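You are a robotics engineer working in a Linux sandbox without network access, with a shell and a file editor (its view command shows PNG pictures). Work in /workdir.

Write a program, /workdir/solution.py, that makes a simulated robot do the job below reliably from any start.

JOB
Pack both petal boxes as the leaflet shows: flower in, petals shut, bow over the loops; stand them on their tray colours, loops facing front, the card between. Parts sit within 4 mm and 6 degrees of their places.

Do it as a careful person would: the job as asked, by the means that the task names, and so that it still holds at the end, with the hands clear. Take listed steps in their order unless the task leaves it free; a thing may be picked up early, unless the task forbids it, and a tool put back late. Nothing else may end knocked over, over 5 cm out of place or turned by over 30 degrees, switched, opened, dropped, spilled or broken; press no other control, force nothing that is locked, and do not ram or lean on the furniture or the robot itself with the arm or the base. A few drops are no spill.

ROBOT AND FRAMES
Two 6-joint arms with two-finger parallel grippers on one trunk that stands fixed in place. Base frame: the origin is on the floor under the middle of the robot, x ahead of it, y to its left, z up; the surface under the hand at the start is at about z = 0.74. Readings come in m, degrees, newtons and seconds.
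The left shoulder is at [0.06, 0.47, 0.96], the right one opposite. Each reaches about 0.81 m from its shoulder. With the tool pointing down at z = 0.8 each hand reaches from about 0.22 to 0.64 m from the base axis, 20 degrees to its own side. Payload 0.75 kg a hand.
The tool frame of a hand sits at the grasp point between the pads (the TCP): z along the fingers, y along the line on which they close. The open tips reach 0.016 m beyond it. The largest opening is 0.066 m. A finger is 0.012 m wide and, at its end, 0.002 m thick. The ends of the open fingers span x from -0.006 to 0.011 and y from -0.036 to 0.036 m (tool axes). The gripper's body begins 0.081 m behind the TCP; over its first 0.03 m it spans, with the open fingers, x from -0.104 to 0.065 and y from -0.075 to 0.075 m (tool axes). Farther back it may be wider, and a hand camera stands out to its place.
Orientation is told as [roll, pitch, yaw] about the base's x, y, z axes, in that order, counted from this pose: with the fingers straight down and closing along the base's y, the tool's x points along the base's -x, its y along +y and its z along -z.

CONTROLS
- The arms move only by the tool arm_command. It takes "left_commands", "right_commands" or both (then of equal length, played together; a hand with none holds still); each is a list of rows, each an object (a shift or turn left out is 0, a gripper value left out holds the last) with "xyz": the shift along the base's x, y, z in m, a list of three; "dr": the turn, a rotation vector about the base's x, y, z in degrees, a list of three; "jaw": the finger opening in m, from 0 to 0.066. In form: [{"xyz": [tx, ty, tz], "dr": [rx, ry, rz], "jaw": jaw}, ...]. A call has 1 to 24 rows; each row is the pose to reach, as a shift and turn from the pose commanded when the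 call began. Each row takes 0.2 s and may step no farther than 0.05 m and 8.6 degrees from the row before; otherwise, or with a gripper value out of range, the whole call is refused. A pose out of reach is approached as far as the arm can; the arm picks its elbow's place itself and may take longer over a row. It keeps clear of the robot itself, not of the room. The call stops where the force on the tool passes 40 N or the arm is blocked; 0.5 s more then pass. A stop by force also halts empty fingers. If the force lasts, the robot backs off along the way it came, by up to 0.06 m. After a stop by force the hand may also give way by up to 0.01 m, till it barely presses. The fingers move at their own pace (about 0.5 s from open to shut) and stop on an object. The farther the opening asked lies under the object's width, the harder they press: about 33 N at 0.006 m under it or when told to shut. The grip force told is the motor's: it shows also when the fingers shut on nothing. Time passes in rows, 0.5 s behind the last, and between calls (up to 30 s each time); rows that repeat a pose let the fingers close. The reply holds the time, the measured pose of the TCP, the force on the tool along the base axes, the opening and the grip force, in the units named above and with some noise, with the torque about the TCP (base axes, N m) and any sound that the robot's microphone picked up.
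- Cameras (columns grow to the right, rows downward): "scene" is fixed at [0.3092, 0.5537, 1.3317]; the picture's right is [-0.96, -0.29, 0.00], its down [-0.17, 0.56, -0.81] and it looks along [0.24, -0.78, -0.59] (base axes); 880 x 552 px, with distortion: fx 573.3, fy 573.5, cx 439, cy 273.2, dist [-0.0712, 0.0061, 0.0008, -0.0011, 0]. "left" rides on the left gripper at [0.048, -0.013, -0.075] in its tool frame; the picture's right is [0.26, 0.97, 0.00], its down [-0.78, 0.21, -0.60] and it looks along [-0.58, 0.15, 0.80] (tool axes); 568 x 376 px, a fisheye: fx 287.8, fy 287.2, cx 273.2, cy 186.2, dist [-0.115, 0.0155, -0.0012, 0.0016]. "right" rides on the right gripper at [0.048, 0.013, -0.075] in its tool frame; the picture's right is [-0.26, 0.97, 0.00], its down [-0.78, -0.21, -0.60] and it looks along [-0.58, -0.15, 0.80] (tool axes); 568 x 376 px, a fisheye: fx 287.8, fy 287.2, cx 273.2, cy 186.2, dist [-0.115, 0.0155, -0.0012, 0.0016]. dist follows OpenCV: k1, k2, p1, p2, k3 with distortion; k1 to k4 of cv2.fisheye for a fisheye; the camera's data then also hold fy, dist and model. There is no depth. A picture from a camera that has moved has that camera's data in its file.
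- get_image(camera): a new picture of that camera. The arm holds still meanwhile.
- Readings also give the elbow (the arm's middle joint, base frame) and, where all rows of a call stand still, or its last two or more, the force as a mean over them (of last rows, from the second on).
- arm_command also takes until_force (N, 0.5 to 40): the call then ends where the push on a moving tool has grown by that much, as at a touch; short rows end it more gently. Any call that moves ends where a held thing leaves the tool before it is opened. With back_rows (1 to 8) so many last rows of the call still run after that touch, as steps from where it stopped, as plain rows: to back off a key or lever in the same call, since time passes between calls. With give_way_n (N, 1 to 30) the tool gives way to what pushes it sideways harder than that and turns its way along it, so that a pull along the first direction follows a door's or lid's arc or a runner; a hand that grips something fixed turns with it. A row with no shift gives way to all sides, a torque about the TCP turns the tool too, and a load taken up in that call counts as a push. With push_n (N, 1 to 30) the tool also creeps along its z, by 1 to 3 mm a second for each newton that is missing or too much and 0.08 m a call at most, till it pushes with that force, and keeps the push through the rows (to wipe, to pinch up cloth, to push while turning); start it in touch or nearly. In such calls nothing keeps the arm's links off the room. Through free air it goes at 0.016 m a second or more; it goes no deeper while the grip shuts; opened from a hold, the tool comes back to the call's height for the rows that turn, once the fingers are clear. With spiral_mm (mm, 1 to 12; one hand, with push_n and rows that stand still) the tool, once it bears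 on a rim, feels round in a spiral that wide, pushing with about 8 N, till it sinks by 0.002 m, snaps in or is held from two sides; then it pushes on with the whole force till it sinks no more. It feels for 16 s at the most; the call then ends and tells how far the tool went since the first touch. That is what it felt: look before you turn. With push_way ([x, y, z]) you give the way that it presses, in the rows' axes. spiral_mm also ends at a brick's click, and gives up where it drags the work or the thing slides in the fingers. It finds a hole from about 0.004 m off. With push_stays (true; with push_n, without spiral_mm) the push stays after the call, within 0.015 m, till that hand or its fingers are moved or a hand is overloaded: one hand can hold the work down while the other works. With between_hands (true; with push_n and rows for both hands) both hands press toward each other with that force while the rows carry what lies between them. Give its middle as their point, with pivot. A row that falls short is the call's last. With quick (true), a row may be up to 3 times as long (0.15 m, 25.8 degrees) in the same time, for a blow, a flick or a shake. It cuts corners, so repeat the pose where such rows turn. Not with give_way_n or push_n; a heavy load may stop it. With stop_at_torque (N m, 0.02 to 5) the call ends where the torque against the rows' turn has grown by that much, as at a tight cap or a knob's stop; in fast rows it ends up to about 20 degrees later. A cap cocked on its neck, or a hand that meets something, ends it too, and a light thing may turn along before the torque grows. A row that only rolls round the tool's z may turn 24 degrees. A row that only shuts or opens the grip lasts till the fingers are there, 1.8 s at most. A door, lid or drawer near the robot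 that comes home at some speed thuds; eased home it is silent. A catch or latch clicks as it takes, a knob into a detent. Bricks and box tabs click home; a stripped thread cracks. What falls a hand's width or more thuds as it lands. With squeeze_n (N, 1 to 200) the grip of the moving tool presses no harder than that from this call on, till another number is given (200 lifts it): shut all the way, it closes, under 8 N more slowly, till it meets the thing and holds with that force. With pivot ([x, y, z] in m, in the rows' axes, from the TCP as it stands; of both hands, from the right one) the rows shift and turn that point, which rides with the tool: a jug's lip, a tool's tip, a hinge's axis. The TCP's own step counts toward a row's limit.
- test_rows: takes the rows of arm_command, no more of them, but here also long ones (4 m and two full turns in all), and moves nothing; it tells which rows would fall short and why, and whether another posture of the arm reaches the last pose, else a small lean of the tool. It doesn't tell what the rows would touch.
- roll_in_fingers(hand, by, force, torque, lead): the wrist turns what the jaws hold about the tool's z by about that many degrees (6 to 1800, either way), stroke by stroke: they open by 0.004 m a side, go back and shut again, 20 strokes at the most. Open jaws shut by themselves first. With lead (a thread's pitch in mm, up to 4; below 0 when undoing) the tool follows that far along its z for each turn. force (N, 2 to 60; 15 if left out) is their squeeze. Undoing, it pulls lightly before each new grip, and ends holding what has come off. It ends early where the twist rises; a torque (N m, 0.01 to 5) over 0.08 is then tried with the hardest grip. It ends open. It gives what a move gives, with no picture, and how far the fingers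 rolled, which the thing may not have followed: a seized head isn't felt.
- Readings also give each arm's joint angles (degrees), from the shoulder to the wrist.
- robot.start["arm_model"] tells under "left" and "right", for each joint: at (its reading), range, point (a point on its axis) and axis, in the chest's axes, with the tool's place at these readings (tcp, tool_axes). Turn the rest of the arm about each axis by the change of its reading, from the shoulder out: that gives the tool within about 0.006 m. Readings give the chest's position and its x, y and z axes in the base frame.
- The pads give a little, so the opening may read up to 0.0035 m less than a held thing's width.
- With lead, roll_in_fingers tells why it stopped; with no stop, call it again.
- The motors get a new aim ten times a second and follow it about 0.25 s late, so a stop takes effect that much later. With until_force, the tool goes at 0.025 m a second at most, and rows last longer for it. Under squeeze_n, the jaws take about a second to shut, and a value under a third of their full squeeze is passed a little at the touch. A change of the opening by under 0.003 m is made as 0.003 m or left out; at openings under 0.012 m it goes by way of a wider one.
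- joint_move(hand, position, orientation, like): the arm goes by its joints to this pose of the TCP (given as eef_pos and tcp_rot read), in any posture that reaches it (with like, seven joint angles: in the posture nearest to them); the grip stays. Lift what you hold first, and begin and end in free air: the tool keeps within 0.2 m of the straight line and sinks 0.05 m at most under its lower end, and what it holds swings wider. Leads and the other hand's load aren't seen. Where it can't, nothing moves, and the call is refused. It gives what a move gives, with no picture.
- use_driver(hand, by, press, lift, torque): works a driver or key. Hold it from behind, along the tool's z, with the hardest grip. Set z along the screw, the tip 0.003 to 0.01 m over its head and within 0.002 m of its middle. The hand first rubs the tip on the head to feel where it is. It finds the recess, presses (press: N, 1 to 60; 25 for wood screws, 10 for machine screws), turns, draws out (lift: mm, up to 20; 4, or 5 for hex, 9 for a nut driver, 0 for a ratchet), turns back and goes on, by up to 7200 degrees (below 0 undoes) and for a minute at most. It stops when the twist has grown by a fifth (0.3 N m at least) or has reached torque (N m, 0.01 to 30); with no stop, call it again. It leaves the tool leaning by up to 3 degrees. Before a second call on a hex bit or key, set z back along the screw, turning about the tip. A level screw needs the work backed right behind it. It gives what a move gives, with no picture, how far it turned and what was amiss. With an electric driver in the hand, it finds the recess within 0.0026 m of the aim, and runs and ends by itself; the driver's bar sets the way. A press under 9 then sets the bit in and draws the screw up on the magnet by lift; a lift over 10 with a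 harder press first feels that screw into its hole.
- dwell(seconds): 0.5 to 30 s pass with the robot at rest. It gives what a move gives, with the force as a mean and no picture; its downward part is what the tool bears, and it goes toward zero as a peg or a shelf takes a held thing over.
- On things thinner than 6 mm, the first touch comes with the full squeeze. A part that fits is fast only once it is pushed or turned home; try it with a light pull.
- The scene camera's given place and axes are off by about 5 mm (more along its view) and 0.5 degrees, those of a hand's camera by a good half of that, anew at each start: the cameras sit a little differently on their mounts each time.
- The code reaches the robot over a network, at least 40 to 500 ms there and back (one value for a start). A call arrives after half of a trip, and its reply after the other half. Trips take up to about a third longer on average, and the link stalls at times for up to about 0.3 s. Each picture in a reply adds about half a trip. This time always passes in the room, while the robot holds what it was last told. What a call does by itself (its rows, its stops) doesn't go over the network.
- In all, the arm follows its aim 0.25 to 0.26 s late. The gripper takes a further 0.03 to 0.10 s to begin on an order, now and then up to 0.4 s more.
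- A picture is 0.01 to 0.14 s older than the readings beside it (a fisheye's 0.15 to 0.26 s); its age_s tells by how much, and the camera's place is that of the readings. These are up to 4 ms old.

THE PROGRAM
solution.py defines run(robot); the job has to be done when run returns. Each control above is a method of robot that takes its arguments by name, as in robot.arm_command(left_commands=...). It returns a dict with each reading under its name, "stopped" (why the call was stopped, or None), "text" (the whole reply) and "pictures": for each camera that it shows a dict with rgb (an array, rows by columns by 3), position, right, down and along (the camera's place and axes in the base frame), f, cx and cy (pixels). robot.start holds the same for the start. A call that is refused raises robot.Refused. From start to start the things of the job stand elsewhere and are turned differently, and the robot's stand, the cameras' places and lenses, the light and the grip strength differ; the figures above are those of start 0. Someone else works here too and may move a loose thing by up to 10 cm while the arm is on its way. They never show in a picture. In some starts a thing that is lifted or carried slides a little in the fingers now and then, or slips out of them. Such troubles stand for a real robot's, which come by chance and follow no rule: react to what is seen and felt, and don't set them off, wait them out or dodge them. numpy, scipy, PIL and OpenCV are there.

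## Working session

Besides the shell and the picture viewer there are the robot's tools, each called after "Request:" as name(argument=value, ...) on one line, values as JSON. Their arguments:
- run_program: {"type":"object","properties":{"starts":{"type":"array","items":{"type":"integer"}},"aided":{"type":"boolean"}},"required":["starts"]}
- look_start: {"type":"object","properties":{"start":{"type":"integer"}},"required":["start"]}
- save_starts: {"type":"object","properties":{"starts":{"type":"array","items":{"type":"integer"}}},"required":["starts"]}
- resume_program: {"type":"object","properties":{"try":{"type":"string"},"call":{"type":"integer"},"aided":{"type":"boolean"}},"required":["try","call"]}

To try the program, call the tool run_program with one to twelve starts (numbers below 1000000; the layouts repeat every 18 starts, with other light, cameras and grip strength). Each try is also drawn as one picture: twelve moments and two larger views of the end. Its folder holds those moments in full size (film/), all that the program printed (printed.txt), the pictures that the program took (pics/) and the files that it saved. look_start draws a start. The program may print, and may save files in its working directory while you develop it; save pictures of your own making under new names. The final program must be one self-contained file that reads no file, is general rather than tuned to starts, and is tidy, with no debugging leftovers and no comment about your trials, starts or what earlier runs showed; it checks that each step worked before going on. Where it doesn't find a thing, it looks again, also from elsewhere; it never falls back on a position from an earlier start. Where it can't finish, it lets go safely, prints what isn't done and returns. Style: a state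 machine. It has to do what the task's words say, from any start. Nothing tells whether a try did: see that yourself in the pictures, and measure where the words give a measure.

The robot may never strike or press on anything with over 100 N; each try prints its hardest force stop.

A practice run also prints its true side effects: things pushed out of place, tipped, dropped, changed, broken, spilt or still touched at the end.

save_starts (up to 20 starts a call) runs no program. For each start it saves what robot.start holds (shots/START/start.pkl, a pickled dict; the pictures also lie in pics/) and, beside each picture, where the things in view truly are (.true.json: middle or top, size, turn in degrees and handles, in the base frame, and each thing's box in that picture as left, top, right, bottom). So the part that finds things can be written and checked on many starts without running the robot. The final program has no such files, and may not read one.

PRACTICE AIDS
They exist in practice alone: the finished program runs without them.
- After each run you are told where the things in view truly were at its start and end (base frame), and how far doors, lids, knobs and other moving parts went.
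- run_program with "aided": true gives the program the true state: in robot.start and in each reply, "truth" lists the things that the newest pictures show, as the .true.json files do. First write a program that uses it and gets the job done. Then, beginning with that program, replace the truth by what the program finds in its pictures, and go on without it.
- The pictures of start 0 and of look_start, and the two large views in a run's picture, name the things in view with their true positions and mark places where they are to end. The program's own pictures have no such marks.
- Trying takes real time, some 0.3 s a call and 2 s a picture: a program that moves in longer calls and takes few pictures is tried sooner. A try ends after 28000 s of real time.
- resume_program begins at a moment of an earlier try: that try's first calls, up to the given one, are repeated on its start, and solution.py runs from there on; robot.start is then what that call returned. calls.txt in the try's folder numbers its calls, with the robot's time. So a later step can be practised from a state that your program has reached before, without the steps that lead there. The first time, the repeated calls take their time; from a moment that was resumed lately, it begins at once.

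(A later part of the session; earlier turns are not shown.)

Request:
run_program(starts=[1012,1013,1014,1015,1016,1017,1018,1019,1020,1021,1022,1023])

```text
start 1012: the program ran to its end; ended at 727 s after 514 calls; force stops 0; side effects: none; picture: runs/091_start1012/film.png
truly, at the start (base frame, m): wooden favour tray middle [0.52, -0.048, 0.749], turned -96.0 degrees; green favour box middle [0.335, 0.046, 0.74], turned -70.0 degrees; yellow wax rose middle [0.365, 0.196, 0.755], turned 17.0 degrees; ribbon bow middle [0.503, 0.259, 0.746], turned -86.0 degrees; pink favour box middle [0.408, -0.22, 0.74], turned -58.0 degrees; purple wax peony middle [0.326, -0.136, 0.75], turned 133.0 degrees; ribbon bow middle [0.411, -0.083, 0.746], turned -37.0 degrees; greeting card middle [0.541, -0.324, 0.773], turned -104.0 degrees; pink box front loop petal middle [0.378, -0.172, 0.757], turned to 72.1 degrees (shut 0.0, open 70.0); green box front loop petal middle [0.315, 0.099, 0.757], turned to 72.1 degrees (shut 0.0, open 70.0); green box left petal middle [0.382, 0.063, 0.752], turned to 72.2 degrees (shut 0.0, open 70.0); green box back loop petal middle [0.354, -0.008, 0.757], turned to 72.1 degrees (shut 0.0, open 70.0); green box right petal middle [0.287, 0.028, 0.752], turned to 72.2 degrees (shut 0.0, open 70.0); pink box left petal middle [0.451, -0.193, 0.752], turned to 72.2 degrees (shut 0.0, open 70.0); pink box right petal middle [0.366, -0.247, 0.752], turned to 72.2 degrees (shut 0.0, open 70.0); pink box back loop petal middle [0.439, -0.268, 0.757], turned to 72.1 degrees (shut 0.0, open 70.0)
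truly, at the end (base frame, m): wooden favour tray middle [0.337, 0.003, 0.749], turned -93.0 degrees; green favour box middle [0.342, 0.092, 0.746], turned -179.0 degrees; yellow wax rose middle [0.341, 0.092, 0.762], turned -70.0 degrees; ribbon bow middle [0.341, 0.092, 0.81], turned -179.0 degrees; pink favour box middle [0.332, -0.087, 0.746], turned 173.0 degrees; purple wax peony middle [0.333, -0.086, 0.757], turned -170.0 degrees; ribbon bow middle [0.331, -0.087, 0.81], turned 173.0 degrees; greeting card middle [0.337, 0.002, 0.771], turned -92.0 degrees; brass finial middle [0.289, 0.53, 0.755], turned -90.0 degrees; green wax tablet middle [0.409, 0.525, 0.785], turned -90.0 degrees; yellow wax tablet middle [0.409, 0.605, 0.785], turned -90.0 degrees; pink wax tablet middle [0.489, 0.525, 0.785], turned -90.0 degrees; tablet holder middle [0.449, 0.565, 0.75], turned -90.0 degrees; blue wax tablet middle [0.489, 0.605, 0.785], turned -90.0 degrees; card holder middle [0.542, -0.324, 0.75], turned -104.0 degrees; green box right petal middle [0.342, 0.119, 0.772], turned to 5.2 degrees (shut 0.0, open 70.0)
truly, parts that move: pink box front loop petal turns from 0 (shut) to 70 (open) degrees: 72.1 at the start, -0 to 72.1 on the way, -0 at the end; green box front loop petal turns from 0 (shut) to 70 (open) degrees: 72.1 at the start, -0 to 72.5 on the way, -0 at the end; green box left petal turns from 0 (shut) to 70 (open) degrees: 72.2 at the start, -0 to 84 on the way, 4.5 at the end; green box back loop petal turns from 0 (shut) to 70 (open) degrees: 72.1 at the start, -0 to 72.3 on the way, -0 at the end; green box right petal turns from 0 (shut) to 70 (open) degrees: 72.2 at the start, -0 to 84 on the way, 5.2 at the end; pink box left petal turns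 from 0 (shut) to 70 (open) degrees: 72.2 at the start, -0 to 72.7 on the way, 5.2 at the end; pink box right petal turns from 0 (shut) to 70 (open) degrees: 72.2 at the start, -0 to 84 on the way, 5.2 at the end; pink box back loop petal turns from 0 (shut) to 70 (open) degrees: 72.1 at the start, -0 to 72.1 on the way, -0 at the end
Both boxes are packed and on the tray, the card between them.

start 1013: the program ran to its end; ended at 644 s after 442 calls; force stops 0; side effects: none; picture: runs/091_start1013/film.png
truly, at the start (base frame, m): wooden favour tray middle [0.487, -0.017, 0.749], turned -86.0 degrees; green favour box middle [0.302, 0.021, 0.74], turned -6.0 degrees; yellow wax rose middle [0.399, 0.183, 0.755], turned -36.0 degrees; ribbon bow middle [0.537, 0.184, 0.746], turned 5.0 degrees; pink favour box middle [0.362, -0.145, 0.74], turned -160.0 degrees; purple wax peony middle [0.271, -0.295, 0.75], turned 83.0 degrees; ribbon bow middle [0.37, -0.247, 0.746], turned 8.0 degrees; greeting card middle [0.479, -0.275, 0.773], turned -95.0 degrees; pink box left petal middle [0.38, -0.193, 0.752], turned to 72.2 degrees (shut 0.0, open 70.0); card holder middle [0.479, -0.275, 0.75], turned -95.0 degrees; pink box back loop petal middle [0.309, -0.165, 0.757], turned to 72.1 degrees (shut 0.0, open 70.0); pink box front loop petal middle [0.416, -0.126, 0.757], turned to 72.1 degrees (shut 0.0, open 70.0); green box left petal middle [0.307, 0.072, 0.752], turned to 72.2 degrees (shut 0.0, open 70.0); green box back loop petal middle [0.359, 0.016, 0.757], turned to 72.1 degrees (shut 0.0, open 70.0); green box front loop petal middle [0.246, 0.027, 0.757], turned to 72.1 degrees (shut 0.0, open 70.0); pink box right petal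 middle [0.345, -0.098, 0.752], turned to 72.2 degrees (shut 0.0, open 70.0)
truly, at the end (base frame, m): wooden favour tray middle [0.328, -0.002, 0.749], turned -89.0 degrees; green favour box middle [0.326, 0.088, 0.746], turned -175.0 degrees; yellow wax rose middle [0.327, 0.086, 0.762], turned -150.0 degrees; ribbon bow middle [0.325, 0.088, 0.81], turned -175.0 degrees; pink favour box middle [0.33, -0.092, 0.746], turned -3.0 degrees; purple wax peony middle [0.33, -0.091, 0.757], turned -161.0 degrees; ribbon bow middle [0.329, -0.092, 0.81], turned 177.0 degrees; greeting card middle [0.328, -0.002, 0.771], turned -88.0 degrees; green wax tablet middle [0.359, 0.575, 0.785], turned -90.0 degrees; tablet holder middle [0.399, 0.615, 0.75], turned -90.0 degrees; blue wax tablet middle [0.439, 0.655, 0.785], turned -90.0 degrees; card holder middle [0.479, -0.275, 0.75], turned -96.0 degrees; pink box right petal middle [0.329, -0.118, 0.772], turned to 5.2 degrees (shut 0.0, open 70.0); green box right petal middle [0.324, 0.115, 0.772], turned to 5.2 degrees (shut 0.0, open 70.0); pink box front loop petal middle [0.309, -0.091, 0.779], turned to -0.0 degrees (shut 0.0, open 70.0); green box back loop petal middle [0.305, 0.086, 0.779], turned to -0.0 degrees (shut 0.0, open 70.0)
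truly, parts that move: pink box left petal turns from 0 (shut) to 70 (open) degrees: 72.2 at the start, -0 to 84 on the way, 4.7 at the end; pink box back loop petal turns from 0 (shut) to 70 (open) degrees: 72.1 at the start, -0 to 72.1 on the way, -0 at the end; pink box front loop petal turns from 0 (shut) to 70 (open) degrees: 72.1 at the start, -0 to 72.1 on the way, -0 at the end; green box left petal turns from 0 (shut) to 70 (open) degrees: 72.2 at the start, -0 to 84 on the way, 4.6 at the end; green box back loop petal turns from 0 (shut) to 70 (open) degrees: 72.1 at the start, -0 to 72.1 on the way, -0 at the end; green box front loop petal turns from 0 (shut) to 70 (open) degrees: 72.1 at the start, -0 to 72.1 on the way, -0 at the end; pink box right petal turns from 0 (shut) to 70 (open) degrees: 72.2 at the start, -0 to 84 on the way, 5.2 at the end; green box right petal turns from 0 (shut) to 70 (open) degrees: 72.2 at the start, -0 to 73.2 on the way, 5.2 at the end
BOW: the first bow is no longer before the fingers
Both boxes are packed and on the tray, the card between them.

start 1014: the program ran to its end; ended at 742 s after 484 calls; force stops 0; side effects: none; picture: runs/091_start1014/film.png
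truly, at the start (base frame, m): wooden favour tray middle [0.538, -0.063, 0.749], turned -84.0 degrees; green favour box middle [0.378, 0.114, 0.74], turned -67.0 degrees; yellow wax rose middle [0.419, -0.038, 0.755], turned -23.0 degrees; ribbon bow middle [0.328, 0.003, 0.746], turned -176.0 degrees; pink favour box middle [0.31, -0.083, 0.74], turned -105.0 degrees; purple wax peony middle [0.429, -0.343, 0.75], turned 62.0 degrees; ribbon bow middle [0.529, -0.287, 0.746], turned -4.0 degrees; greeting card middle [0.622, -0.273, 0.773], turned -97.0 degrees; pink box back loop petal middle [0.295, -0.138, 0.757], turned to 72.1 degrees (shut 0.0, open 70.0); green box right petal middle [0.332, 0.094, 0.752], turned to 72.2 degrees (shut 0.0, open 70.0); pink box front loop petal middle [0.324, -0.028, 0.757], turned to 72.1 degrees (shut 0.0, open 70.0); pink box left petal middle [0.358, -0.096, 0.752], turned to 72.2 degrees (shut 0.0, open 70.0); green box back loop petal middle [0.4, 0.062, 0.757], turned to 72.1 degrees (shut 0.0, open 70.0); green box front loop petal middle [0.355, 0.166, 0.757], turned to 72.1 degrees (shut 0.0, open 70.0); pink box right petal middle [0.261, -0.07, 0.752], turned to 72.2 degrees (shut 0.0, open 70.0); green box left petal middle [0.424, 0.134, 0.752], turned to 72.2 degrees (shut 0.0, open 70.0)
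truly, at the end (base frame, m): wooden favour tray middle [0.338, 0.004, 0.749], turned -90.0 degrees; green favour box middle [0.338, 0.094, 0.746], turned -176.0 degrees; ribbon bow middle [0.339, 0.094, 0.81], turned 4.0 degrees; pink favour box middle [0.339, -0.086, 0.746], turned -4.0 degrees; ribbon bow middle [0.338, -0.086, 0.81], turned 176.0 degrees; greeting card middle [0.338, 0.004, 0.771], turned -89.0 degrees; green wax tablet middle [0.409, 0.525, 0.785], turned -90.0 degrees; yellow wax tablet middle [0.409, 0.605, 0.785], turned -90.0 degrees; tablet holder middle [0.449, 0.565, 0.75], turned -90.0 degrees; pink box right petal middle [0.337, -0.113, 0.772], turned to 5.0 degrees (shut 0.0, open 70.0); green box right petal middle [0.336, 0.12, 0.772], turned to 4.7 degrees (shut 0.0, open 70.0); pink box front loop petal middle [0.317, -0.085, 0.779], turned to -0.0 degrees (shut 0.0, open 70.0); green box back loop petal middle [0.317, 0.092, 0.779], turned to -0.0 degrees (shut 0.0, open 70.0); pink box back loop petal middle [0.36, -0.088, 0.779], turned to -0.0 degrees (shut 0.0, open 70.0); green box front loop petal middle [0.359, 0.095, 0.779], turned to -0.0 degrees (shut 0.0, open 70.0); pink box left petal middle [0.341, -0.06, 0.772], turned to 4.8 degrees (shut 0.0, open 70.0)
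truly, parts that move: pink box back loop petal turns from 0 (shut) to 70 (open) degrees: 72.1 at the start, -0 to 72.1 on the way, -0 at the end; green box right petal turns from 0 (shut) to 70 (open) degrees: 72.2 at the start, -0 to 84 on the way, 4.7 at the end; pink box front loop petal turns from 0 (shut) to 70 (open) degrees: 72.1 at the start, -0 to 72.1 on the way, -0 at the end; pink box left petal turns from 0 (shut) to 70 (open) degrees: 72.2 at the start, -0 to 84 on the way, 4.8 at the end; green box back loop petal turns from 0 (shut) to 70 (open) degrees: 72.1 at the start, -0 to 72.5 on the way, -0 at the end; green box front loop petal turns from 0 (shut) to 70 (open) degrees: 72.1 at the start, -0 to 72.6 on the way, -0 at the end; pink box right petal turns from 0 (shut) to 70 (open) degrees: 72.2 at the start, -0 to 72.7 on the way, 5 at the end; green box left petal turns from 0 (shut) to 70 (open) degrees: 72.2 at the start, -0 to 84 on the way, 5.1 at the end
FLOWER: the peony is not where it was
Both boxes are packed and on the tray, the card between them.

start 1015: the program ran to its end; ended at 638 s after 433 calls; force stops 0; side effects: none; picture: runs/091_start1015/film.png
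truly, at the start (base frame, m): wooden favour tray middle [0.502, -0.042, 0.749], turned -91.0 degrees; green favour box middle [0.397, 0.125, 0.74], turned -49.0 degrees; yellow wax rose middle [0.494, 0.175, 0.755], turned -58.0 degrees; ribbon bow middle [0.323, 0.31, 0.746], turned -149.0 degrees; pink favour box middle [0.311, -0.132, 0.74], turned 62.0 degrees; purple wax peony middle [0.399, -0.394, 0.75], turned 167.0 degrees; ribbon bow middle [0.406, -0.037, 0.746], turned 106.0 degrees; greeting card middle [0.491, -0.292, 0.773], turned -113.0 degrees; pink box right petal middle [0.355, -0.156, 0.752], turned to 72.2 degrees (shut 0.0, open 70.0); pink box front loop petal middle [0.284, -0.182, 0.757], turned to 72.1 degrees (shut 0.0, open 70.0); pink box back loop petal middle [0.338, -0.082, 0.757], turned to 72.1 degrees (shut 0.0, open 70.0); pink box left petal middle [0.266, -0.108, 0.752], turned to 72.2 degrees (shut 0.0, open 70.0); green box front loop petal middle [0.36, 0.167, 0.757], turned to 72.1 degrees (shut 0.0, open 70.0); card holder middle [0.491, -0.292, 0.75], turned -113.0 degrees; green box right petal middle [0.36, 0.091, 0.752], turned to 72.2 degrees (shut 0.0, open 70.0); green box left petal middle [0.435, 0.158, 0.752], turned to 72.2 degrees (shut 0.0, open 70.0)
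truly, at the end (base frame, m): wooden favour tray middle [0.333, 0.001, 0.749], turned -89.0 degrees; green favour box middle [0.332, 0.091, 0.746], turned -175.0 degrees; yellow wax rose middle [0.332, 0.09, 0.762], turned 157.0 degrees; ribbon bow middle [0.331, 0.091, 0.81], turned 5.0 degrees; pink favour box middle [0.334, -0.089, 0.746], turned 177.0 degrees; purple wax peony middle [0.334, -0.087, 0.757], turned -136.0 degrees; ribbon bow middle [0.333, -0.089, 0.81], turned 177.0 degrees; greeting card middle [0.333, 0.001, 0.771], turned -88.0 degrees; green wax tablet middle [0.359, 0.575, 0.785], turned -90.0 degrees; brass finial middle [0.239, 0.58, 0.755], turned -90.0 degrees; pink wax tablet middle [0.439, 0.575, 0.785], turned -90.0 degrees; tablet holder middle [0.399, 0.615, 0.75], turned -90.0 degrees; blue wax tablet middle [0.439, 0.655, 0.785], turned -90.0 degrees; card holder middle [0.49, -0.292, 0.75], turned -113.0 degrees; green box right petal middle [0.33, 0.117, 0.772], turned to 4.8 degrees (shut 0.0, open 70.0); pink box left petal middle [0.333, -0.116, 0.772], turned to 5.0 degrees (shut 0.0, open 70.0)
truly, parts that move: pink box right petal turns from 0 (shut) to 70 (open) degrees: 72.2 at the start, -0 to 84 on the way, 4.8 at the end; pink box front loop petal turns from 0 (shut) to 70 (open) degrees: 72.1 at the start, -0 to 75.7 on the way, -0 at the end; pink box back loop petal turns from 0 (shut) to 70 (open) degrees: 72.1 at the start, -0 to 72.1 on the way, -0 at the end; pink box left petal turns from 0 (shut) to 70 (open) degrees: 72.2 at the start, -0 to 74.3 on the way, 5 at the end; green box front loop petal turns from 0 (shut) to 70 (open) degrees: 72.1 at the start, -0 to 72.1 on the way, -0 at the end; green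 box right petal turns from 0 (shut) to 70 (open) degrees: 72.2 at the start, -0 to 84 on the way, 4.8 at the end; green box left petal turns from 0 (shut) to 70 (open) degrees: 72.2 at the start, -0 to 84 on the way, 5 at the end; green box back loop petal turns from 0 (shut) to 70 (open) degrees: 72.1 at the start, -0 to 72.1 on the way, -0 at the end
Both boxes are packed and on the tray, the card between them.

start 1016: the program ran to its end; ended at 800 s after 465 calls; force stops 0; side effects: none; picture: runs/091_start1016/film.png
truly, at the start (base frame, m): wooden favour tray middle [0.557, -0.061, 0.749], turned -94.0 degrees; green favour box middle [0.348, -0.223, 0.74], turned -24.0 degrees; yellow wax rose middle [0.252, 0.259, 0.755], turned 107.0 degrees; ribbon bow middle [0.402, 0.106, 0.746], turned -96.0 degrees; pink favour box middle [0.381, -0.369, 0.74], turned 23.0 degrees; purple wax peony middle [0.434, -0.157, 0.75], turned 55.0 degrees; ribbon bow middle [0.367, -0.046, 0.746], turned -70.0 degrees; greeting card middle [0.52, -0.277, 0.773], turned -76.0 degrees; green box back loop petal middle [0.4, -0.245, 0.757], turned to 72.1 degrees (shut 0.0, open 70.0); green box right petal middle [0.328, -0.269, 0.752], turned to 72.2 degrees (shut 0.0, open 70.0); green box left petal middle [0.368, -0.177, 0.752], turned to 72.2 degrees (shut 0.0, open 70.0); green box front loop petal middle [0.296, -0.2, 0.757], turned to 72.1 degrees (shut 0.0, open 70.0); pink box left petal middle [0.361, -0.323, 0.752], turned to 72.2 degrees (shut 0.0, open 70.0); pink box back loop petal middle [0.433, -0.347, 0.757], turned to 72.1 degrees (shut 0.0, open 70.0); pink box front loop petal middle [0.329, -0.392, 0.757], turned to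 72.1 degrees (shut 0.0, open 70.0); card holder middle [0.52, -0.277, 0.75], turned -76.0 degrees
truly, at the end (base frame, m): wooden favour tray middle [0.335, -0.003, 0.749], turned -91.0 degrees; green favour box middle [0.337, 0.087, 0.746], turned -177.0 degrees; ribbon bow middle [0.336, 0.087, 0.81], turned -177.0 degrees; pink favour box middle [0.333, -0.093, 0.746], turned 175.0 degrees; ribbon bow middle [0.332, -0.093, 0.81], turned -5.0 degrees; greeting card middle [0.335, -0.004, 0.771], turned -90.0 degrees; green wax tablet middle [0.409, 0.525, 0.785], turned -90.0 degrees; yellow wax tablet middle [0.409, 0.605, 0.785], turned -90.0 degrees; tablet holder middle [0.449, 0.565, 0.75], turned -90.0 degrees; blue wax tablet middle [0.489, 0.605, 0.785], turned -90.0 degrees; card holder middle [0.517, -0.278, 0.75], turned -76.0 degrees; pink box left petal middle [0.331, -0.12, 0.772], turned to 4.8 degrees (shut 0.0, open 70.0); green box right petal middle [0.336, 0.113, 0.772], turned to 5.0 degrees (shut 0.0, open 70.0); pink box back loop petal middle [0.312, -0.091, 0.779], turned to -0.0 degrees (shut 0.0, open 70.0); pink box front loop petal middle [0.355, -0.095, 0.779], turned to -0.0 degrees (shut 0.0, open 70.0); green box back loop petal middle [0.316, 0.086, 0.779], turned to -0.0 degrees (shut 0.0, open 70.0)
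truly, parts that move: green box back loop petal turns from 0 (shut) to 70 (open) degrees: 72.1 at the start, -0 to 72.3 on the way, -0 at the end; green box right petal turns from 0 (shut) to 70 (open) degrees: 72.2 at the start, -0 to 84 on the way, 5 at the end; green box left petal turns from 0 (shut) to 70 (open) degrees: 72.2 at the start, -0 to 84 on the way, 4.7 at the end; green box front loop petal turns from 0 (shut) to 70 (open) degrees: 72.1 at the start, -0 to 72.4 on the way, -0 at the end; pink box left petal turns from 0 (shut) to 70 (open) degrees: 72.2 at the start, -0 to 73.1 on the way, 4.8 at the end; pink box back loop petal turns from 0 (shut) to 70 (open) degrees: 72.1 at the start, -0 to 72.1 on the way, -0 at the end; pink box front loop petal turns from 0 (shut) to 70 (open) degrees: 72.1 at the start, -0 to 72.1 on the way, -0 at the end; pink box right petal turns from 0 (shut) to 70 (open) degrees: 72.2 at the start, -0 to 84 on the way, 5 at the end
Both boxes are packed and on the tray, the card between them.

start 1017: the program ran to its end; ended at 897 s after 511 calls; force stops 0; side effects: none; picture: runs/091_start1017/film.png
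truly, at the start (base frame, m): wooden favour tray middle [0.51, -0.004, 0.749], turned -80.0 degrees; green favour box middle [0.374, -0.015, 0.74], turned 61.0 degrees; yellow wax rose middle [0.258, 0.172, 0.755], turned -19.0 degrees; ribbon bow middle [0.438, 0.282, 0.746], turned 169.0 degrees; pink favour box middle [0.398, -0.227, 0.74], turned 99.0 degrees; purple wax peony middle [0.394, -0.398, 0.75], turned -135.0 degrees; ribbon bow middle [0.259, -0.261, 0.746], turned 107.0 degrees; greeting card middle [0.519, -0.218, 0.773], turned -95.0 degrees; green box back loop petal middle [0.401, 0.035, 0.757], turned to 72.1 degrees (shut 0.0, open 70.0); green box left petal middle [0.33, 0.01, 0.752], turned to 72.2 degrees (shut 0.0, open 70.0); pink box back loop petal middle [0.389, -0.171, 0.757], turned to 72.1 degrees (shut 0.0, open 70.0); pink box front loop petal middle [0.407, -0.283, 0.757], turned to 72.1 degrees (shut 0.0, open 70.0); pink box left petal middle [0.348, -0.235, 0.752], turned to 72.2 degrees (shut 0.0, open 70.0); pink box right petal middle [0.448, -0.219, 0.752], turned to 72.2 degrees (shut 0.0, open 70.0); green box front loop petal middle [0.346, -0.065, 0.757], turned to 72.1 degrees (shut 0.0, open 70.0); green box right petal middle [0.418, -0.039, 0.752], turned to 72.2 degrees (shut 0.0, open 70.0)
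truly, at the end (base frame, m): wooden favour tray middle [0.333, -0.006, 0.749], turned -89.0 degrees; green favour box middle [0.332, 0.084, 0.746], turned -175.0 degrees; ribbon bow middle [0.331, 0.084, 0.81], turned 5.0 degrees; pink favour box middle [0.335, -0.096, 0.746], turned 177.0 degrees; purple wax peony middle [0.333, -0.096, 0.757], turned -81.0 degrees; ribbon bow middle [0.333, -0.096, 0.81], turned 177.0 degrees; greeting card middle [0.333, -0.006, 0.771], turned -88.0 degrees; green wax tablet middle [0.359, 0.575, 0.785], turned -90.0 degrees; pink wax tablet middle [0.439, 0.575, 0.785], turned -90.0 degrees; tablet holder middle [0.399, 0.615, 0.75], turned -90.0 degrees; blue wax tablet middle [0.439, 0.655, 0.785], turned -90.0 degrees; pink box left petal middle [0.333, -0.123, 0.772], turned to 5.3 degrees (shut 0.0, open 70.0); green box right petal middle [0.33, 0.111, 0.772], turned to 4.7 degrees (shut 0.0, open 70.0); pink box back loop petal middle [0.313, -0.095, 0.779], turned to -0.0 degrees (shut 0.0, open 70.0); card holder middle [0.52, -0.218, 0.75], turned -96.0 degrees; green box back loop petal middle [0.311, 0.082, 0.779], turned to -0.0 degrees (shut 0.0, open 70.0)
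truly, parts that move: green box back loop petal turns from 0 (shut) to 70 (open) degrees: 72.1 at the start, -0 to 72.1 on the way, -0 at the end; green box left petal turns from 0 (shut) to 70 (open) degrees: 72.2 at the start, -0 to 84 on the way, 5.1 at the end; pink box back loop petal turns from 0 (shut) to 70 (open) degrees: 72.1 at the start, -0 to 72.1 on the way, -0 at the end; pink box front loop petal turns from 0 (shut) to 70 (open) degrees: 72.1 at the start, -0 to 73.9 on the way, -0 at the end; pink box left petal turns from 0 (shut) to 70 (open) degrees: 72.2 at the start, -0 to 84 on the way, 5.3 at the end; pink box right petal turns from 0 (shut) to 70 (open) degrees: 72.2 at the start, -0 to 84 on the way, 4.5 at the end; green box front loop petal turns from 0 (shut) to 70 (open) degrees: 72.1 at the start, -0 to 72.1 on the way, -0 at the end; green box right petal turns from 0 (shut) to 70 (open) degrees: 72.2 at the start, -0 to 73 on the way, 4.7 at the end
BOW: the first bow is no longer before the fingers
Both boxes are packed and on the tray, the card between them.

start 1018: the program ran to its end; ended at 825 s after 504 calls; force stops 0; side effects: none; picture: runs/091_start1018/film.png
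truly, at the start (base frame, m): wooden favour tray middle [0.572, -0.06, 0.749], turned -103.0 degrees; green favour box middle [0.41, 0.061, 0.74], turned -173.0 degrees; yellow wax rose middle [0.477, 0.335, 0.755], turned -32.0 degrees; ribbon bow middle [0.602, 0.183, 0.746], turned -80.0 degrees; pink favour box middle [0.413, -0.065, 0.74], turned -145.0 degrees; purple wax peony middle [0.31, -0.331, 0.75], turned 143.0 degrees; ribbon bow middle [0.44, -0.406, 0.746], turned 143.0 degrees; greeting card middle [0.652, -0.321, 0.773], turned -62.0 degrees; green box back loop petal middle [0.354, 0.054, 0.757], turned to 72.1 degrees (shut 0.0, open 70.0); green box right petal middle [0.404, 0.111, 0.752], turned to 72.2 degrees (shut 0.0, open 70.0); green box left petal middle [0.416, 0.011, 0.752], turned to 72.2 degrees (shut 0.0, open 70.0); green box front loop petal middle [0.466, 0.068, 0.757], turned to 72.1 degrees (shut 0.0, open 70.0); pink box right petal middle [0.384, -0.024, 0.752], turned to 72.2 degrees (shut 0.0, open 70.0); pink box front loop petal middle [0.46, -0.033, 0.757], turned to 72.1 degrees (shut 0.0, open 70.0); pink box back loop petal middle [0.366, -0.098, 0.757], turned to 72.1 degrees (shut 0.0, open 70.0); pink box left petal middle [0.442, -0.107, 0.752], turned to 72.2 degrees (shut 0.0, open 70.0)
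truly, at the end (base frame, m): wooden favour tray middle [0.335, 0.002, 0.749], turned -89.0 degrees; green favour box middle [0.335, 0.092, 0.746], turned 5.0 degrees; yellow wax rose middle [0.335, 0.09, 0.762], turned -84.0 degrees; ribbon bow middle [0.336, 0.092, 0.81], turned -175.0 degrees; pink favour box middle [0.336, -0.088, 0.746], turned 177.0 degrees; purple wax peony middle [0.337, -0.087, 0.757], turned -163.0 degrees; ribbon bow middle [0.335, -0.088, 0.81], turned -3.0 degrees; greeting card middle [0.335, 0.003, 0.771], turned -88.0 degrees; green wax tablet middle [0.409, 0.575, 0.785], turned -90.0 degrees; yellow wax tablet middle [0.409, 0.655, 0.785], turned -90.0 degrees; tablet holder middle [0.449, 0.615, 0.75], turned -90.0 degrees; blue wax tablet middle [0.489, 0.655, 0.785], turned -90.0 degrees; green box left petal middle [0.332, 0.119, 0.772], turned to 4.7 degrees (shut 0.0, open 70.0); pink box left petal middle [0.335, -0.114, 0.772], turned to 5.0 degrees (shut 0.0, open 70.0); green box front loop petal middle [0.313, 0.091, 0.779], turned to -0.0 degrees (shut 0.0, open 70.0); pink box back loop petal middle [0.315, -0.086, 0.779], turned to -0.0 degrees (shut 0.0, open 70.0)
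truly, parts that move: green box back loop petal turns from 0 (shut) to 70 (open) degrees: 72.1 at the start, -0 to 72.1 on the way, -0 at the end; green box right petal turns from 0 (shut) to 70 (open) degrees: 72.2 at the start, -0 to 84 on the way, 5.2 at the end; green box left petal turns from 0 (shut) to 70 (open) degrees: 72.2 at the start, -0 to 73.3 on the way, 4.7 at the end; green box front loop petal turns from 0 (shut) to 70 (open) degrees: 72.1 at the start, -0 to 72.1 on the way, -0 at the end; pink box right petal turns from 0 (shut) to 70 (open) degrees: 72.2 at the start, -0 to 84 on the way, 4.8 at the end; pink box front loop petal turns from 0 (shut) to 70 (open) degrees: 72.1 at the start, -0 to 72.1 on the way, -0 at the end; pink box back loop petal turns from 0 (shut) to 70 (open) degrees: 72.1 at the start, -0 to 72.1 on the way, -0 at the end; pink box left petal turns from 0 (shut) to 70 (open) degrees: 72.2 at the start, -0 to 84 on the way, 5 at the end
FETCH_TRAY: the tray is no longer before the fingers
Both boxes are packed and on the tray, the card between them.

start 1019: the program ran to its end; ended at 767 s after 480 calls; force stops 0; side effects: none; picture: runs/091_start1019/film.png
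truly, at the start (base frame, m): wooden favour tray middle [0.504, 0.009, 0.749], turned 76.0 degrees; green favour box middle [0.311, 0.022, 0.74], turned -178.0 degrees; yellow wax rose middle [0.442, 0.359, 0.755], turned 98.0 degrees; ribbon bow middle [0.307, 0.285, 0.746], turned 158.0 degrees; pink favour box middle [0.377, -0.188, 0.74], turned -109.0 degrees; purple wax peony middle [0.497, -0.184, 0.75], turned 145.0 degrees; ribbon bow middle [0.385, -0.343, 0.746], turned -123.0 degrees; greeting card middle [0.518, -0.306, 0.773], turned -90.0 degrees; green box right petal middle [0.309, 0.072, 0.752], turned to 72.2 degrees (shut 0.0, open 70.0); green box front loop petal middle [0.368, 0.024, 0.757], turned to 72.1 degrees (shut 0.0, open 70.0); green box back loop petal middle [0.254, 0.02, 0.757], turned to 72.1 degrees (shut 0.0, open 70.0); green box left petal middle [0.313, -0.028, 0.752], turned to 72.2 degrees (shut 0.0, open 70.0); pink box right petal middle [0.329, -0.172, 0.752], turned to 72.2 degrees (shut 0.0, open 70.0); pink box front loop petal middle [0.395, -0.135, 0.757], turned to 72.1 degrees (shut 0.0, open 70.0); pink box back loop petal middle [0.358, -0.242, 0.757], turned to 72.1 degrees (shut 0.0, open 70.0); pink box left petal middle [0.424, -0.205, 0.752], turned to 72.2 degrees (shut 0.0, open 70.0)
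truly, at the end (base frame, m): wooden favour tray middle [0.34, -0.007, 0.749], turned 89.0 degrees; green favour box middle [0.339, -0.097, 0.746], turned -5.0 degrees; yellow wax rose middle [0.34, -0.095, 0.762], turned 152.0 degrees; ribbon bow middle [0.342, 0.083, 0.81], turned 3.0 degrees; pink favour box middle [0.342, 0.083, 0.746], turned 3.0 degrees; ribbon bow middle [0.34, -0.097, 0.81], turned -5.0 degrees; greeting card middle [0.34, -0.007, 0.771], turned -90.0 degrees; green wax tablet middle [0.359, 0.575, 0.785], turned -90.0 degrees; brass finial middle [0.239, 0.58, 0.755], turned -90.0 degrees; pink wax tablet middle [0.439, 0.575, 0.785], turned -90.0 degrees; yellow wax tablet middle [0.359, 0.655, 0.785], turned -90.0 degrees; tablet holder middle [0.399, 0.615, 0.75], turned -90.0 degrees; blue wax tablet middle [0.439, 0.655, 0.785], turned -90.0 degrees; card holder middle [0.518, -0.306, 0.75], turned -91.0 degrees; green box right petal middle [0.336, -0.123, 0.772], turned to 5.0 degrees (shut 0.0, open 70.0); pink box left petal middle [0.34, 0.11, 0.772], turned to 4.9 degrees (shut 0.0, open 70.0)
truly, parts that move: green box right petal turns from 0 (shut) to 70 (open) degrees: 72.2 at the start, -0 to 73.2 on the way, 5 at the end; green box front loop petal turns from 0 (shut) to 70 (open) degrees: 72.1 at the start, -0 to 72.1 on the way, -0 at the end; green box back loop petal turns from 0 (shut) to 70 (open) degrees: 72.1 at the start, -0 to 72.1 on the way, -0 at the end; green box left petal turns from 0 (shut) to 70 (open) degrees: 72.2 at the start, -0 to 84 on the way, 4.8 at the end; pink box right petal turns from 0 (shut) to 70 (open) degrees: 72.2 at the start, -0 to 84 on the way, 4.8 at the end; pink box front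 loop petal turns from 0 (shut) to 70 (open) degrees: 72.1 at the start, -0 to 73.7 on the way, -0 at the end; pink box back loop petal turns from 0 (shut) to 70 (open) degrees: 72.1 at the start, -0 to 73 on the way, -0 at the end; pink box left petal turns from 0 (shut) to 70 (open) degrees: 72.2 at the start, -0 to 84 on the way, 4.9 at the end
Both boxes are packed and on the tray, the card between them.

start 1020: the program ran to its end; ended at 836 s after 511 calls; force stops 0; side effects: none; picture: runs/091_start1020/film.png
truly, at the start (base frame, m): wooden favour tray middle [0.491, -0.019, 0.749], turned -90.0 degrees; green favour box middle [0.314, 0.003, 0.74], turned -26.0 degrees; yellow wax rose middle [0.324, 0.128, 0.755], turned 6.0 degrees; ribbon bow middle [0.378, 0.411, 0.746], turned 145.0 degrees; pink favour box middle [0.369, -0.118, 0.74], turned -12.0 degrees; purple wax peony middle [0.613, -0.215, 0.75], turned 84.0 degrees; ribbon bow middle [0.326, -0.338, 0.746], turned -126.0 degrees; greeting card middle [0.461, -0.27, 0.773], turned -85.0 degrees; pink box right petal middle [0.359, -0.168, 0.752], turned to 72.2 degrees (shut 0.0, open 70.0); pink box back loop petal middle [0.425, -0.13, 0.757], turned to 72.1 degrees (shut 0.0, open 70.0); pink box front loop petal middle [0.314, -0.107, 0.757], turned to 72.1 degrees (shut 0.0, open 70.0); card holder middle [0.461, -0.27, 0.75], turned -85.0 degrees; pink box left petal middle [0.379, -0.069, 0.752], turned to 72.2 degrees (shut 0.0, open 70.0); green box back loop petal middle [0.365, -0.022, 0.757], turned to 72.1 degrees (shut 0.0, open 70.0); green box right petal middle [0.292, -0.042, 0.752], turned to 72.2 degrees (shut 0.0, open 70.0); green box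 front loop petal middle [0.263, 0.028, 0.757], turned to 72.1 degrees (shut 0.0, open 70.0)
truly, at the end (base frame, m): wooden favour tray middle [0.339, -0.002, 0.749], turned -91.0 degrees; green favour box middle [0.34, 0.088, 0.746], turned -177.0 degrees; yellow wax rose middle [0.341, 0.088, 0.762], turned -49.0 degrees; ribbon bow middle [0.342, 0.088, 0.81], turned 3.0 degrees; pink favour box middle [0.337, -0.092, 0.746], turned 175.0 degrees; purple wax peony middle [0.337, -0.091, 0.757], turned -152.0 degrees; ribbon bow middle [0.338, -0.092, 0.81], turned -5.0 degrees; greeting card middle [0.339, -0.002, 0.771], turned -90.0 degrees; green wax tablet middle [0.359, 0.575, 0.785], turned -90.0 degrees; brass finial middle [0.239, 0.58, 0.755], turned -90.0 degrees; pink wax tablet middle [0.439, 0.575, 0.785], turned -90.0 degrees; yellow wax tablet middle [0.359, 0.655, 0.785], turned -90.0 degrees; tablet holder middle [0.399, 0.615, 0.75], turned -90.0 degrees; blue wax tablet middle [0.439, 0.655, 0.785], turned -90.0 degrees; card holder middle [0.459, -0.27, 0.75], turned -85.0 degrees; pink box left petal middle [0.334, -0.119, 0.772], turned to 4.8 degrees (shut 0.0, open 70.0)
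truly, parts that move: pink box right petal turns from 0 (shut) to 70 (open) degrees: 72.2 at the start, -0 to 84 on the way, 4.9 at the end; pink box back loop petal turns from 0 (shut) to 70 (open) degrees: 72.1 at the start, -0 to 74.5 on the way, -0 at the end; pink box front loop petal turns from 0 (shut) to 70 (open) degrees: 72.1 at the start, -0 to 74.1 on the way, -0 at the end; pink box left petal turns from 0 (shut) to 70 (open) degrees: 72.2 at the start, -0 to 73.1 on the way, 4.8 at the end; green box back loop petal turns from 0 (shut) to 70 (open) degrees: 72.1 at the start, -0 to 72.1 on the way, -0 at the end; green box right petal turns from 0 (shut) to 70 (open) degrees: 72.2 at the start, -0 to 73.7 on the way, 5.1 at the end; green box front loop petal turns from 0 (shut) to 70 (open) degrees: 72.1 at the start, -0 to 72.1 on the way, -0 at the end; green box left petal turns from 0 (shut) to 70 (open) degrees: 72.2 at the start, -0 to 84 on the way, 4.6 at the end
FLOWER: a move was stopped: stopped in row 4 (right hand): the held thing left the tool; the commanded pose is now the measured one
FLOWER: a move was stopped: stopped in row 4 (right hand): the held thing left the tool; the commanded pose is now the measured one
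Both boxes are packed and on the tray, the card between them.

start 1021: the program ran to its end; ended at 732 s after 470 calls; force stops 0; side effects: none; picture: runs/091_start1021/film.png
truly, at the start (base frame, m): wooden favour tray middle [0.473, -0.048, 0.749], turned -81.0 degrees; green favour box middle [0.283, 0.049, 0.74], turned -90.0 degrees; yellow wax rose middle [0.554, 0.172, 0.755], turned 83.0 degrees; ribbon bow middle [0.311, 0.233, 0.746], turned 119.0 degrees; pink favour box middle [0.345, -0.138, 0.74], turned -7.0 degrees; purple wax peony middle [0.262, -0.308, 0.75], turned -2.0 degrees; ribbon bow middle [0.268, -0.214, 0.746], turned -7.0 degrees; greeting card middle [0.434, -0.258, 0.773], turned -92.0 degrees; pink box front loop petal middle [0.289, -0.132, 0.757], turned to 72.0 degrees (shut 0.0, open 70.0); green box front loop petal middle [0.283, 0.106, 0.757], turned to 72.1 degrees (shut 0.0, open 70.0); pink box right petal middle [0.339, -0.188, 0.752], turned to 72.0 degrees (shut 0.0, open 70.0); green box left petal middle [0.333, 0.049, 0.752], turned to 72.2 degrees (shut 0.0, open 70.0); pink box back loop petal middle [0.401, -0.145, 0.757], turned to 72.0 degrees (shut 0.0, open 70.0); pink box left petal middle [0.351, -0.088, 0.752], turned to 72.0 degrees (shut 0.0, open 70.0); green box back loop petal middle [0.283, -0.008, 0.757], turned to 72.1 degrees (shut 0.0, open 70.0); green box right petal middle [0.233, 0.049, 0.752], turned to 72.2 degrees (shut 0.0, open 70.0)
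truly, at the end (base frame, m): wooden favour tray middle [0.337, -0.008, 0.749], turned -90.0 degrees; green favour box middle [0.338, 0.082, 0.746], turned -176.0 degrees; ribbon bow middle [0.337, 0.082, 0.81], turned 4.0 degrees; pink favour box middle [0.337, -0.098, 0.746], turned 176.0 degrees; ribbon bow middle [0.335, -0.098, 0.81], turned 176.0 degrees; greeting card middle [0.337, -0.007, 0.771], turned -89.0 degrees; green wax tablet middle [0.359, 0.575, 0.785], turned -90.0 degrees; pink wax tablet middle [0.439, 0.575, 0.785], turned -90.0 degrees; tablet holder middle [0.399, 0.615, 0.75], turned -90.0 degrees; blue wax tablet middle [0.439, 0.655, 0.785], turned -90.0 degrees; card holder middle [0.434, -0.258, 0.75], turned -92.0 degrees; pink box left petal middle [0.334, -0.124, 0.772], turned to 5.2 degrees (shut 0.0, open 70.0); green box right petal middle [0.336, 0.109, 0.772], turned to 4.9 degrees (shut 0.0, open 70.0); pink box back loop petal middle [0.315, -0.096, 0.779], turned to -0.0 degrees (shut 0.0, open 70.0); pink box front loop petal middle [0.358, -0.099, 0.779], turned to -0.0 degrees (shut 0.0, open 70.0); green box back loop petal middle [0.317, 0.081, 0.779], turned to -0.0 degrees (shut 0.0, open 70.0)
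truly, parts that move: pink box front loop petal turns from 0 (shut) to 70 (open) degrees: 72 at the start, -0 to 72 on the way, -0 at the end; green box front loop petal turns from 0 (shut) to 70 (open) degrees: 72.1 at the start, -0 to 72.1 on the way, -0 at the end; pink box right petal turns from 0 (shut) to 70 (open) degrees: 72 at the start, -0 to 84 on the way, 4.7 at the end; green box left petal turns from 0 (shut) to 70 (open) degrees: 72.2 at the start, -0 to 84 on the way, 4.9 at the end; pink box back loop petal turns from 0 (shut) to 70 (open) degrees: 72 at the start, -0 to 72 on the way, -0 at the end; pink box left petal turns from 0 (shut) to 70 (open) degrees: 72 at the start, -0 to 73.2 on the way, 5.2 at the end; green box back loop petal turns from 0 (shut) to 70 (open) degrees: 72.1 at the start, -0 to 72.1 on the way, -0 at the end; green box right petal turns from 0 (shut) to 70 (open) degrees: 72.2 at the start, -0 to 72.3 on the way, 4.9 at the end
Both boxes are packed and on the tray, the card between them.

start 1022: the program ran to its end; ended at 686 s after 471 calls; force stops 0; side effects: none; picture: runs/091_start1022/film.png
truly, at the start (base frame, m): wooden favour tray middle [0.481, -0.052, 0.749], turned -82.0 degrees; green favour box middle [0.44, 0.15, 0.74], turned 31.0 degrees; yellow wax rose middle [0.611, 0.179, 0.755], turned 26.0 degrees; ribbon bow middle [0.244, 0.182, 0.746], turned -108.0 degrees; pink favour box middle [0.288, -0.013, 0.74], turned -28.0 degrees; purple wax peony middle [0.301, -0.204, 0.75], turned 71.0 degrees; ribbon bow middle [0.357, -0.399, 0.746], turned -147.0 degrees; greeting card middle [0.521, -0.344, 0.773], turned -87.0 degrees; card holder middle [0.521, -0.344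, 0.75], turned -87.0 degrees; pink box front loop petal middle [0.237, 0.014, 0.757], turned to 72.1 degrees (shut 0.0, open 70.0); pink box left petal middle [0.311, 0.032, 0.752], turned to 72.2 degrees (shut 0.0, open 70.0); green box front loop petal middle [0.392, 0.12, 0.757], turned to 72.1 degrees (shut 0.0, open 70.0); pink box back loop petal middle [0.338, -0.039, 0.757], turned to 72.1 degrees (shut 0.0, open 70.0); pink box right petal middle [0.264, -0.057, 0.752], turned to 72.2 degrees (shut 0.0, open 70.0); green box left petal middle [0.414, 0.192, 0.752], turned to 72.2 degrees (shut 0.0, open 70.0); favour box leaflet middle [0.705, -0.128, 0.873], turned -88.0 degrees
truly, at the end (base frame, m): wooden favour tray middle [0.334, -0.003, 0.749], turned -91.0 degrees; green favour box middle [0.335, 0.087, 0.746], turned -177.0 degrees; yellow wax rose middle [0.336, 0.085, 0.762], turned -56.0 degrees; ribbon bow middle [0.334, 0.086, 0.81], turned -177.0 degrees; pink favour box middle [0.333, -0.093, 0.746], turned 175.0 degrees; purple wax peony middle [0.333, -0.094, 0.757], turned 126.0 degrees; ribbon bow middle [0.332, -0.093, 0.81], turned -5.0 degrees; greeting card middle [0.334, -0.004, 0.771], turned -90.0 degrees; green wax tablet middle [0.359, 0.575, 0.785], turned -90.0 degrees; brass finial middle [0.239, 0.58, 0.755], turned -90.0 degrees; pink wax tablet middle [0.439, 0.575, 0.785], turned -90.0 degrees; yellow wax tablet middle [0.359, 0.655, 0.785], turned -90.0 degrees; tablet holder middle [0.399, 0.615, 0.75], turned -90.0 degrees; blue wax tablet middle [0.439, 0.655, 0.785], turned -90.0 degrees; card holder middle [0.518, -0.344, 0.75], turned -88.0 degrees; pink box left petal middle [0.331, -0.12, 0.772], turned to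 4.9 degrees (shut 0.0, open 70.0)
truly, parts that move: pink box front loop petal turns from 0 (shut) to 70 (open) degrees: 72.1 at the start, -0 to 72.1 on the way, -0 at the end; pink box left petal turns from 0 (shut) to 70 (open) degrees: 72.2 at the start, -0 to 73 on the way, 4.9 at the end; green box front loop petal turns from 0 (shut) to 70 (open) degrees: 72.1 at the start, -0 to 72.1 on the way, -0 at the end; pink box back loop petal turns from 0 (shut) to 70 (open) degrees: 72.1 at the start, -0 to 72.1 on the way, -0 at the end; pink box right petal turns from 0 (shut) to 70 (open) degrees: 72.2 at the start, -0 to 84 on the way, 4.8 at the end; green box left petal turns from 0 (shut) to 70 (open) degrees: 72.2 at the start, -0 to 84 on the way, 5.4 at the end; green box right petal turns from 0 (shut) to 70 (open) degrees: 72.2 at the start, -0 to 72.5 on the way, 4.5 at the end; green box back loop petal turns from 0 (shut) to 70 (open) degrees: 72.1 at the start, -0 to 72.1 on the way, -0 at the end
Both boxes are packed and on the tray, the card between them.

start 1023: the program ran to its end; ended at 840 s after 506 calls; force stops 0; side effects: none; picture: runs/091_start1023/film.png
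truly, at the start (base frame, m): wooden favour tray middle [0.594, -0.03, 0.749], turned -90.0 degrees; green favour box middle [0.326, -0.006, 0.74], turned -100.0 degrees; yellow wax rose middle [0.476, -0.049, 0.755], turned 175.0 degrees; ribbon bow middle [0.463, 0.188, 0.746], turned -11.0 degrees; pink favour box middle [0.463, -0.158, 0.74], turned -157.0 degrees; purple wax peony middle [0.443, -0.294, 0.75], turned -14.0 degrees; ribbon bow middle [0.352, -0.14, 0.746], turned -84.0 degrees; greeting card middle [0.584, -0.303, 0.773], turned -111.0 degrees; pink box back loop petal middle [0.411, -0.18, 0.757], turned to 72.1 degrees (shut 0.0, open 70.0); green box front loop petal middle [0.335, 0.05, 0.757], turned to 72.1 degrees (shut 0.0, open 70.0); green box right petal middle [0.276, 0.002, 0.752], turned to 72.2 degrees (shut 0.0, open 70.0); pink box left petal middle [0.482, -0.205, 0.752], turned to 72.2 degrees (shut 0.0, open 70.0); pink box right petal middle [0.444, -0.112, 0.752], turned to 72.2 degrees (shut 0.0, open 70.0); green box back loop petal middle [0.316, -0.062, 0.757], turned to 72.1 degrees (shut 0.0, open 70.0); green box left petal middle [0.376, -0.015, 0.752], turned to 72.2 degrees (shut 0.0, open 70.0); pink box front loop petal middle [0.515, -0.136, 0.757], turned to 72.1 degrees (shut 0.0, open 70.0)
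truly, at the end (base frame, m): wooden favour tray middle [0.33, -0.003, 0.749], turned -92.0 degrees; green favour box middle [0.333, 0.087, 0.746], turned 2.0 degrees; yellow wax rose middle [0.332, 0.086, 0.762], turned 90.0 degrees; ribbon bow middle [0.334, 0.087, 0.81], turned -178.0 degrees; pink favour box middle [0.327, -0.093, 0.746], turned -6.0 degrees; ribbon bow middle [0.326, -0.093, 0.81], turned -6.0 degrees; greeting card middle [0.33, -0.003, 0.771], turned -91.0 degrees; brass finial middle [0.339, 0.58, 0.755], turned -90.0 degrees; green wax tablet middle [0.459, 0.575, 0.785], turned -90.0 degrees; yellow wax tablet middle [0.459, 0.655, 0.785], turned -90.0 degrees; tablet holder middle [0.499, 0.615, 0.75], turned -90.0 degrees; pink box right petal middle [0.324, -0.119, 0.772], turned to 5.1 degrees (shut 0.0, open 70.0); green box left petal middle [0.332, 0.114, 0.772], turned to 4.7 degrees (shut 0.0, open 70.0); card holder middle [0.584, -0.303, 0.75], turned -112.0 degrees; pink box front loop petal middle [0.306, -0.091, 0.779], turned to -0.0 degrees (shut 0.0, open 70.0); pink box back loop petal middle [0.348, -0.095, 0.779], turned to -0.0 degrees (shut 0.0, open 70.0)
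truly, parts that move: pink box back loop petal turns from 0 (shut) to 70 (open) degrees: 72.1 at the start, -0 to 73.9 on the way, -0 at the end; green box front loop petal turns from 0 (shut) to 70 (open) degrees: 72.1 at the start, -0 to 72.1 on the way, -0 at the end; green box right petal turns from 0 (shut) to 70 (open) degrees: 72.2 at the start, -0 to 84 on the way, 5.2 at the end; pink box left petal turns from 0 (shut) to 70 (open) degrees: 72.2 at the start, -0 to 84 on the way, 4.8 at the end; pink box right petal turns from 0 (shut) to 70 (open) degrees: 72.2 at the start, -0 to 73.1 on the way, 5.1 at the end; green box back loop petal turns from 0 (shut) to 70 (open) degrees: 72.1 at the start, -0 to 72.1 on the way, -0 at the end; green box left petal turns from 0 (shut) to 70 (open) degrees: 72.2 at the start, -0 to 84 on the way, 4.7 at the end; pink box front loop petal turns from 0 (shut) to 70 (open) degrees: 72.1 at the start, -0 to 72.1 on the way, -0 at the end
Both boxes are packed and on the tray, the card between them.
```

```bash
cd /workdir && md5sum solution.py && wc -l solution.py && ls runs | grep '^091' && ls runs/091_start1020 && ls runs/091_start1020/film | head -20 && cat runs/091_start1020/printed.txt | tail -40
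```

```text
b7df8764d2457ecb4997878997cabef1  solution.py
2390 solution.py
091_start1012
091_start1013
091_start1014
091_start1015
091_start1016
091_start1017
091_start1018
091_start1019
091_start1020
091_start1021
091_start1022
091_start1023
calls.txt
film
film.png
pics
printed.txt
solution.py
00_0s.png
01_28s.png
02_64s.png
03_98s.png
04_146s.png
05_203s.png
06_284s.png
07_376s.png
08_522s.png
09_612s.png
10_721s.png
11_836s.png
FLOWER: a move was stopped: stopped in row 4 (right hand): the held thing left the tool; the commanded pose is now the measured one
FLOWER: a move was stopped: stopped in row 4 (right hand): the held thing left the tool; the commanded pose is now the measured one
Both boxes are packed and on the tray, the card between them.
```

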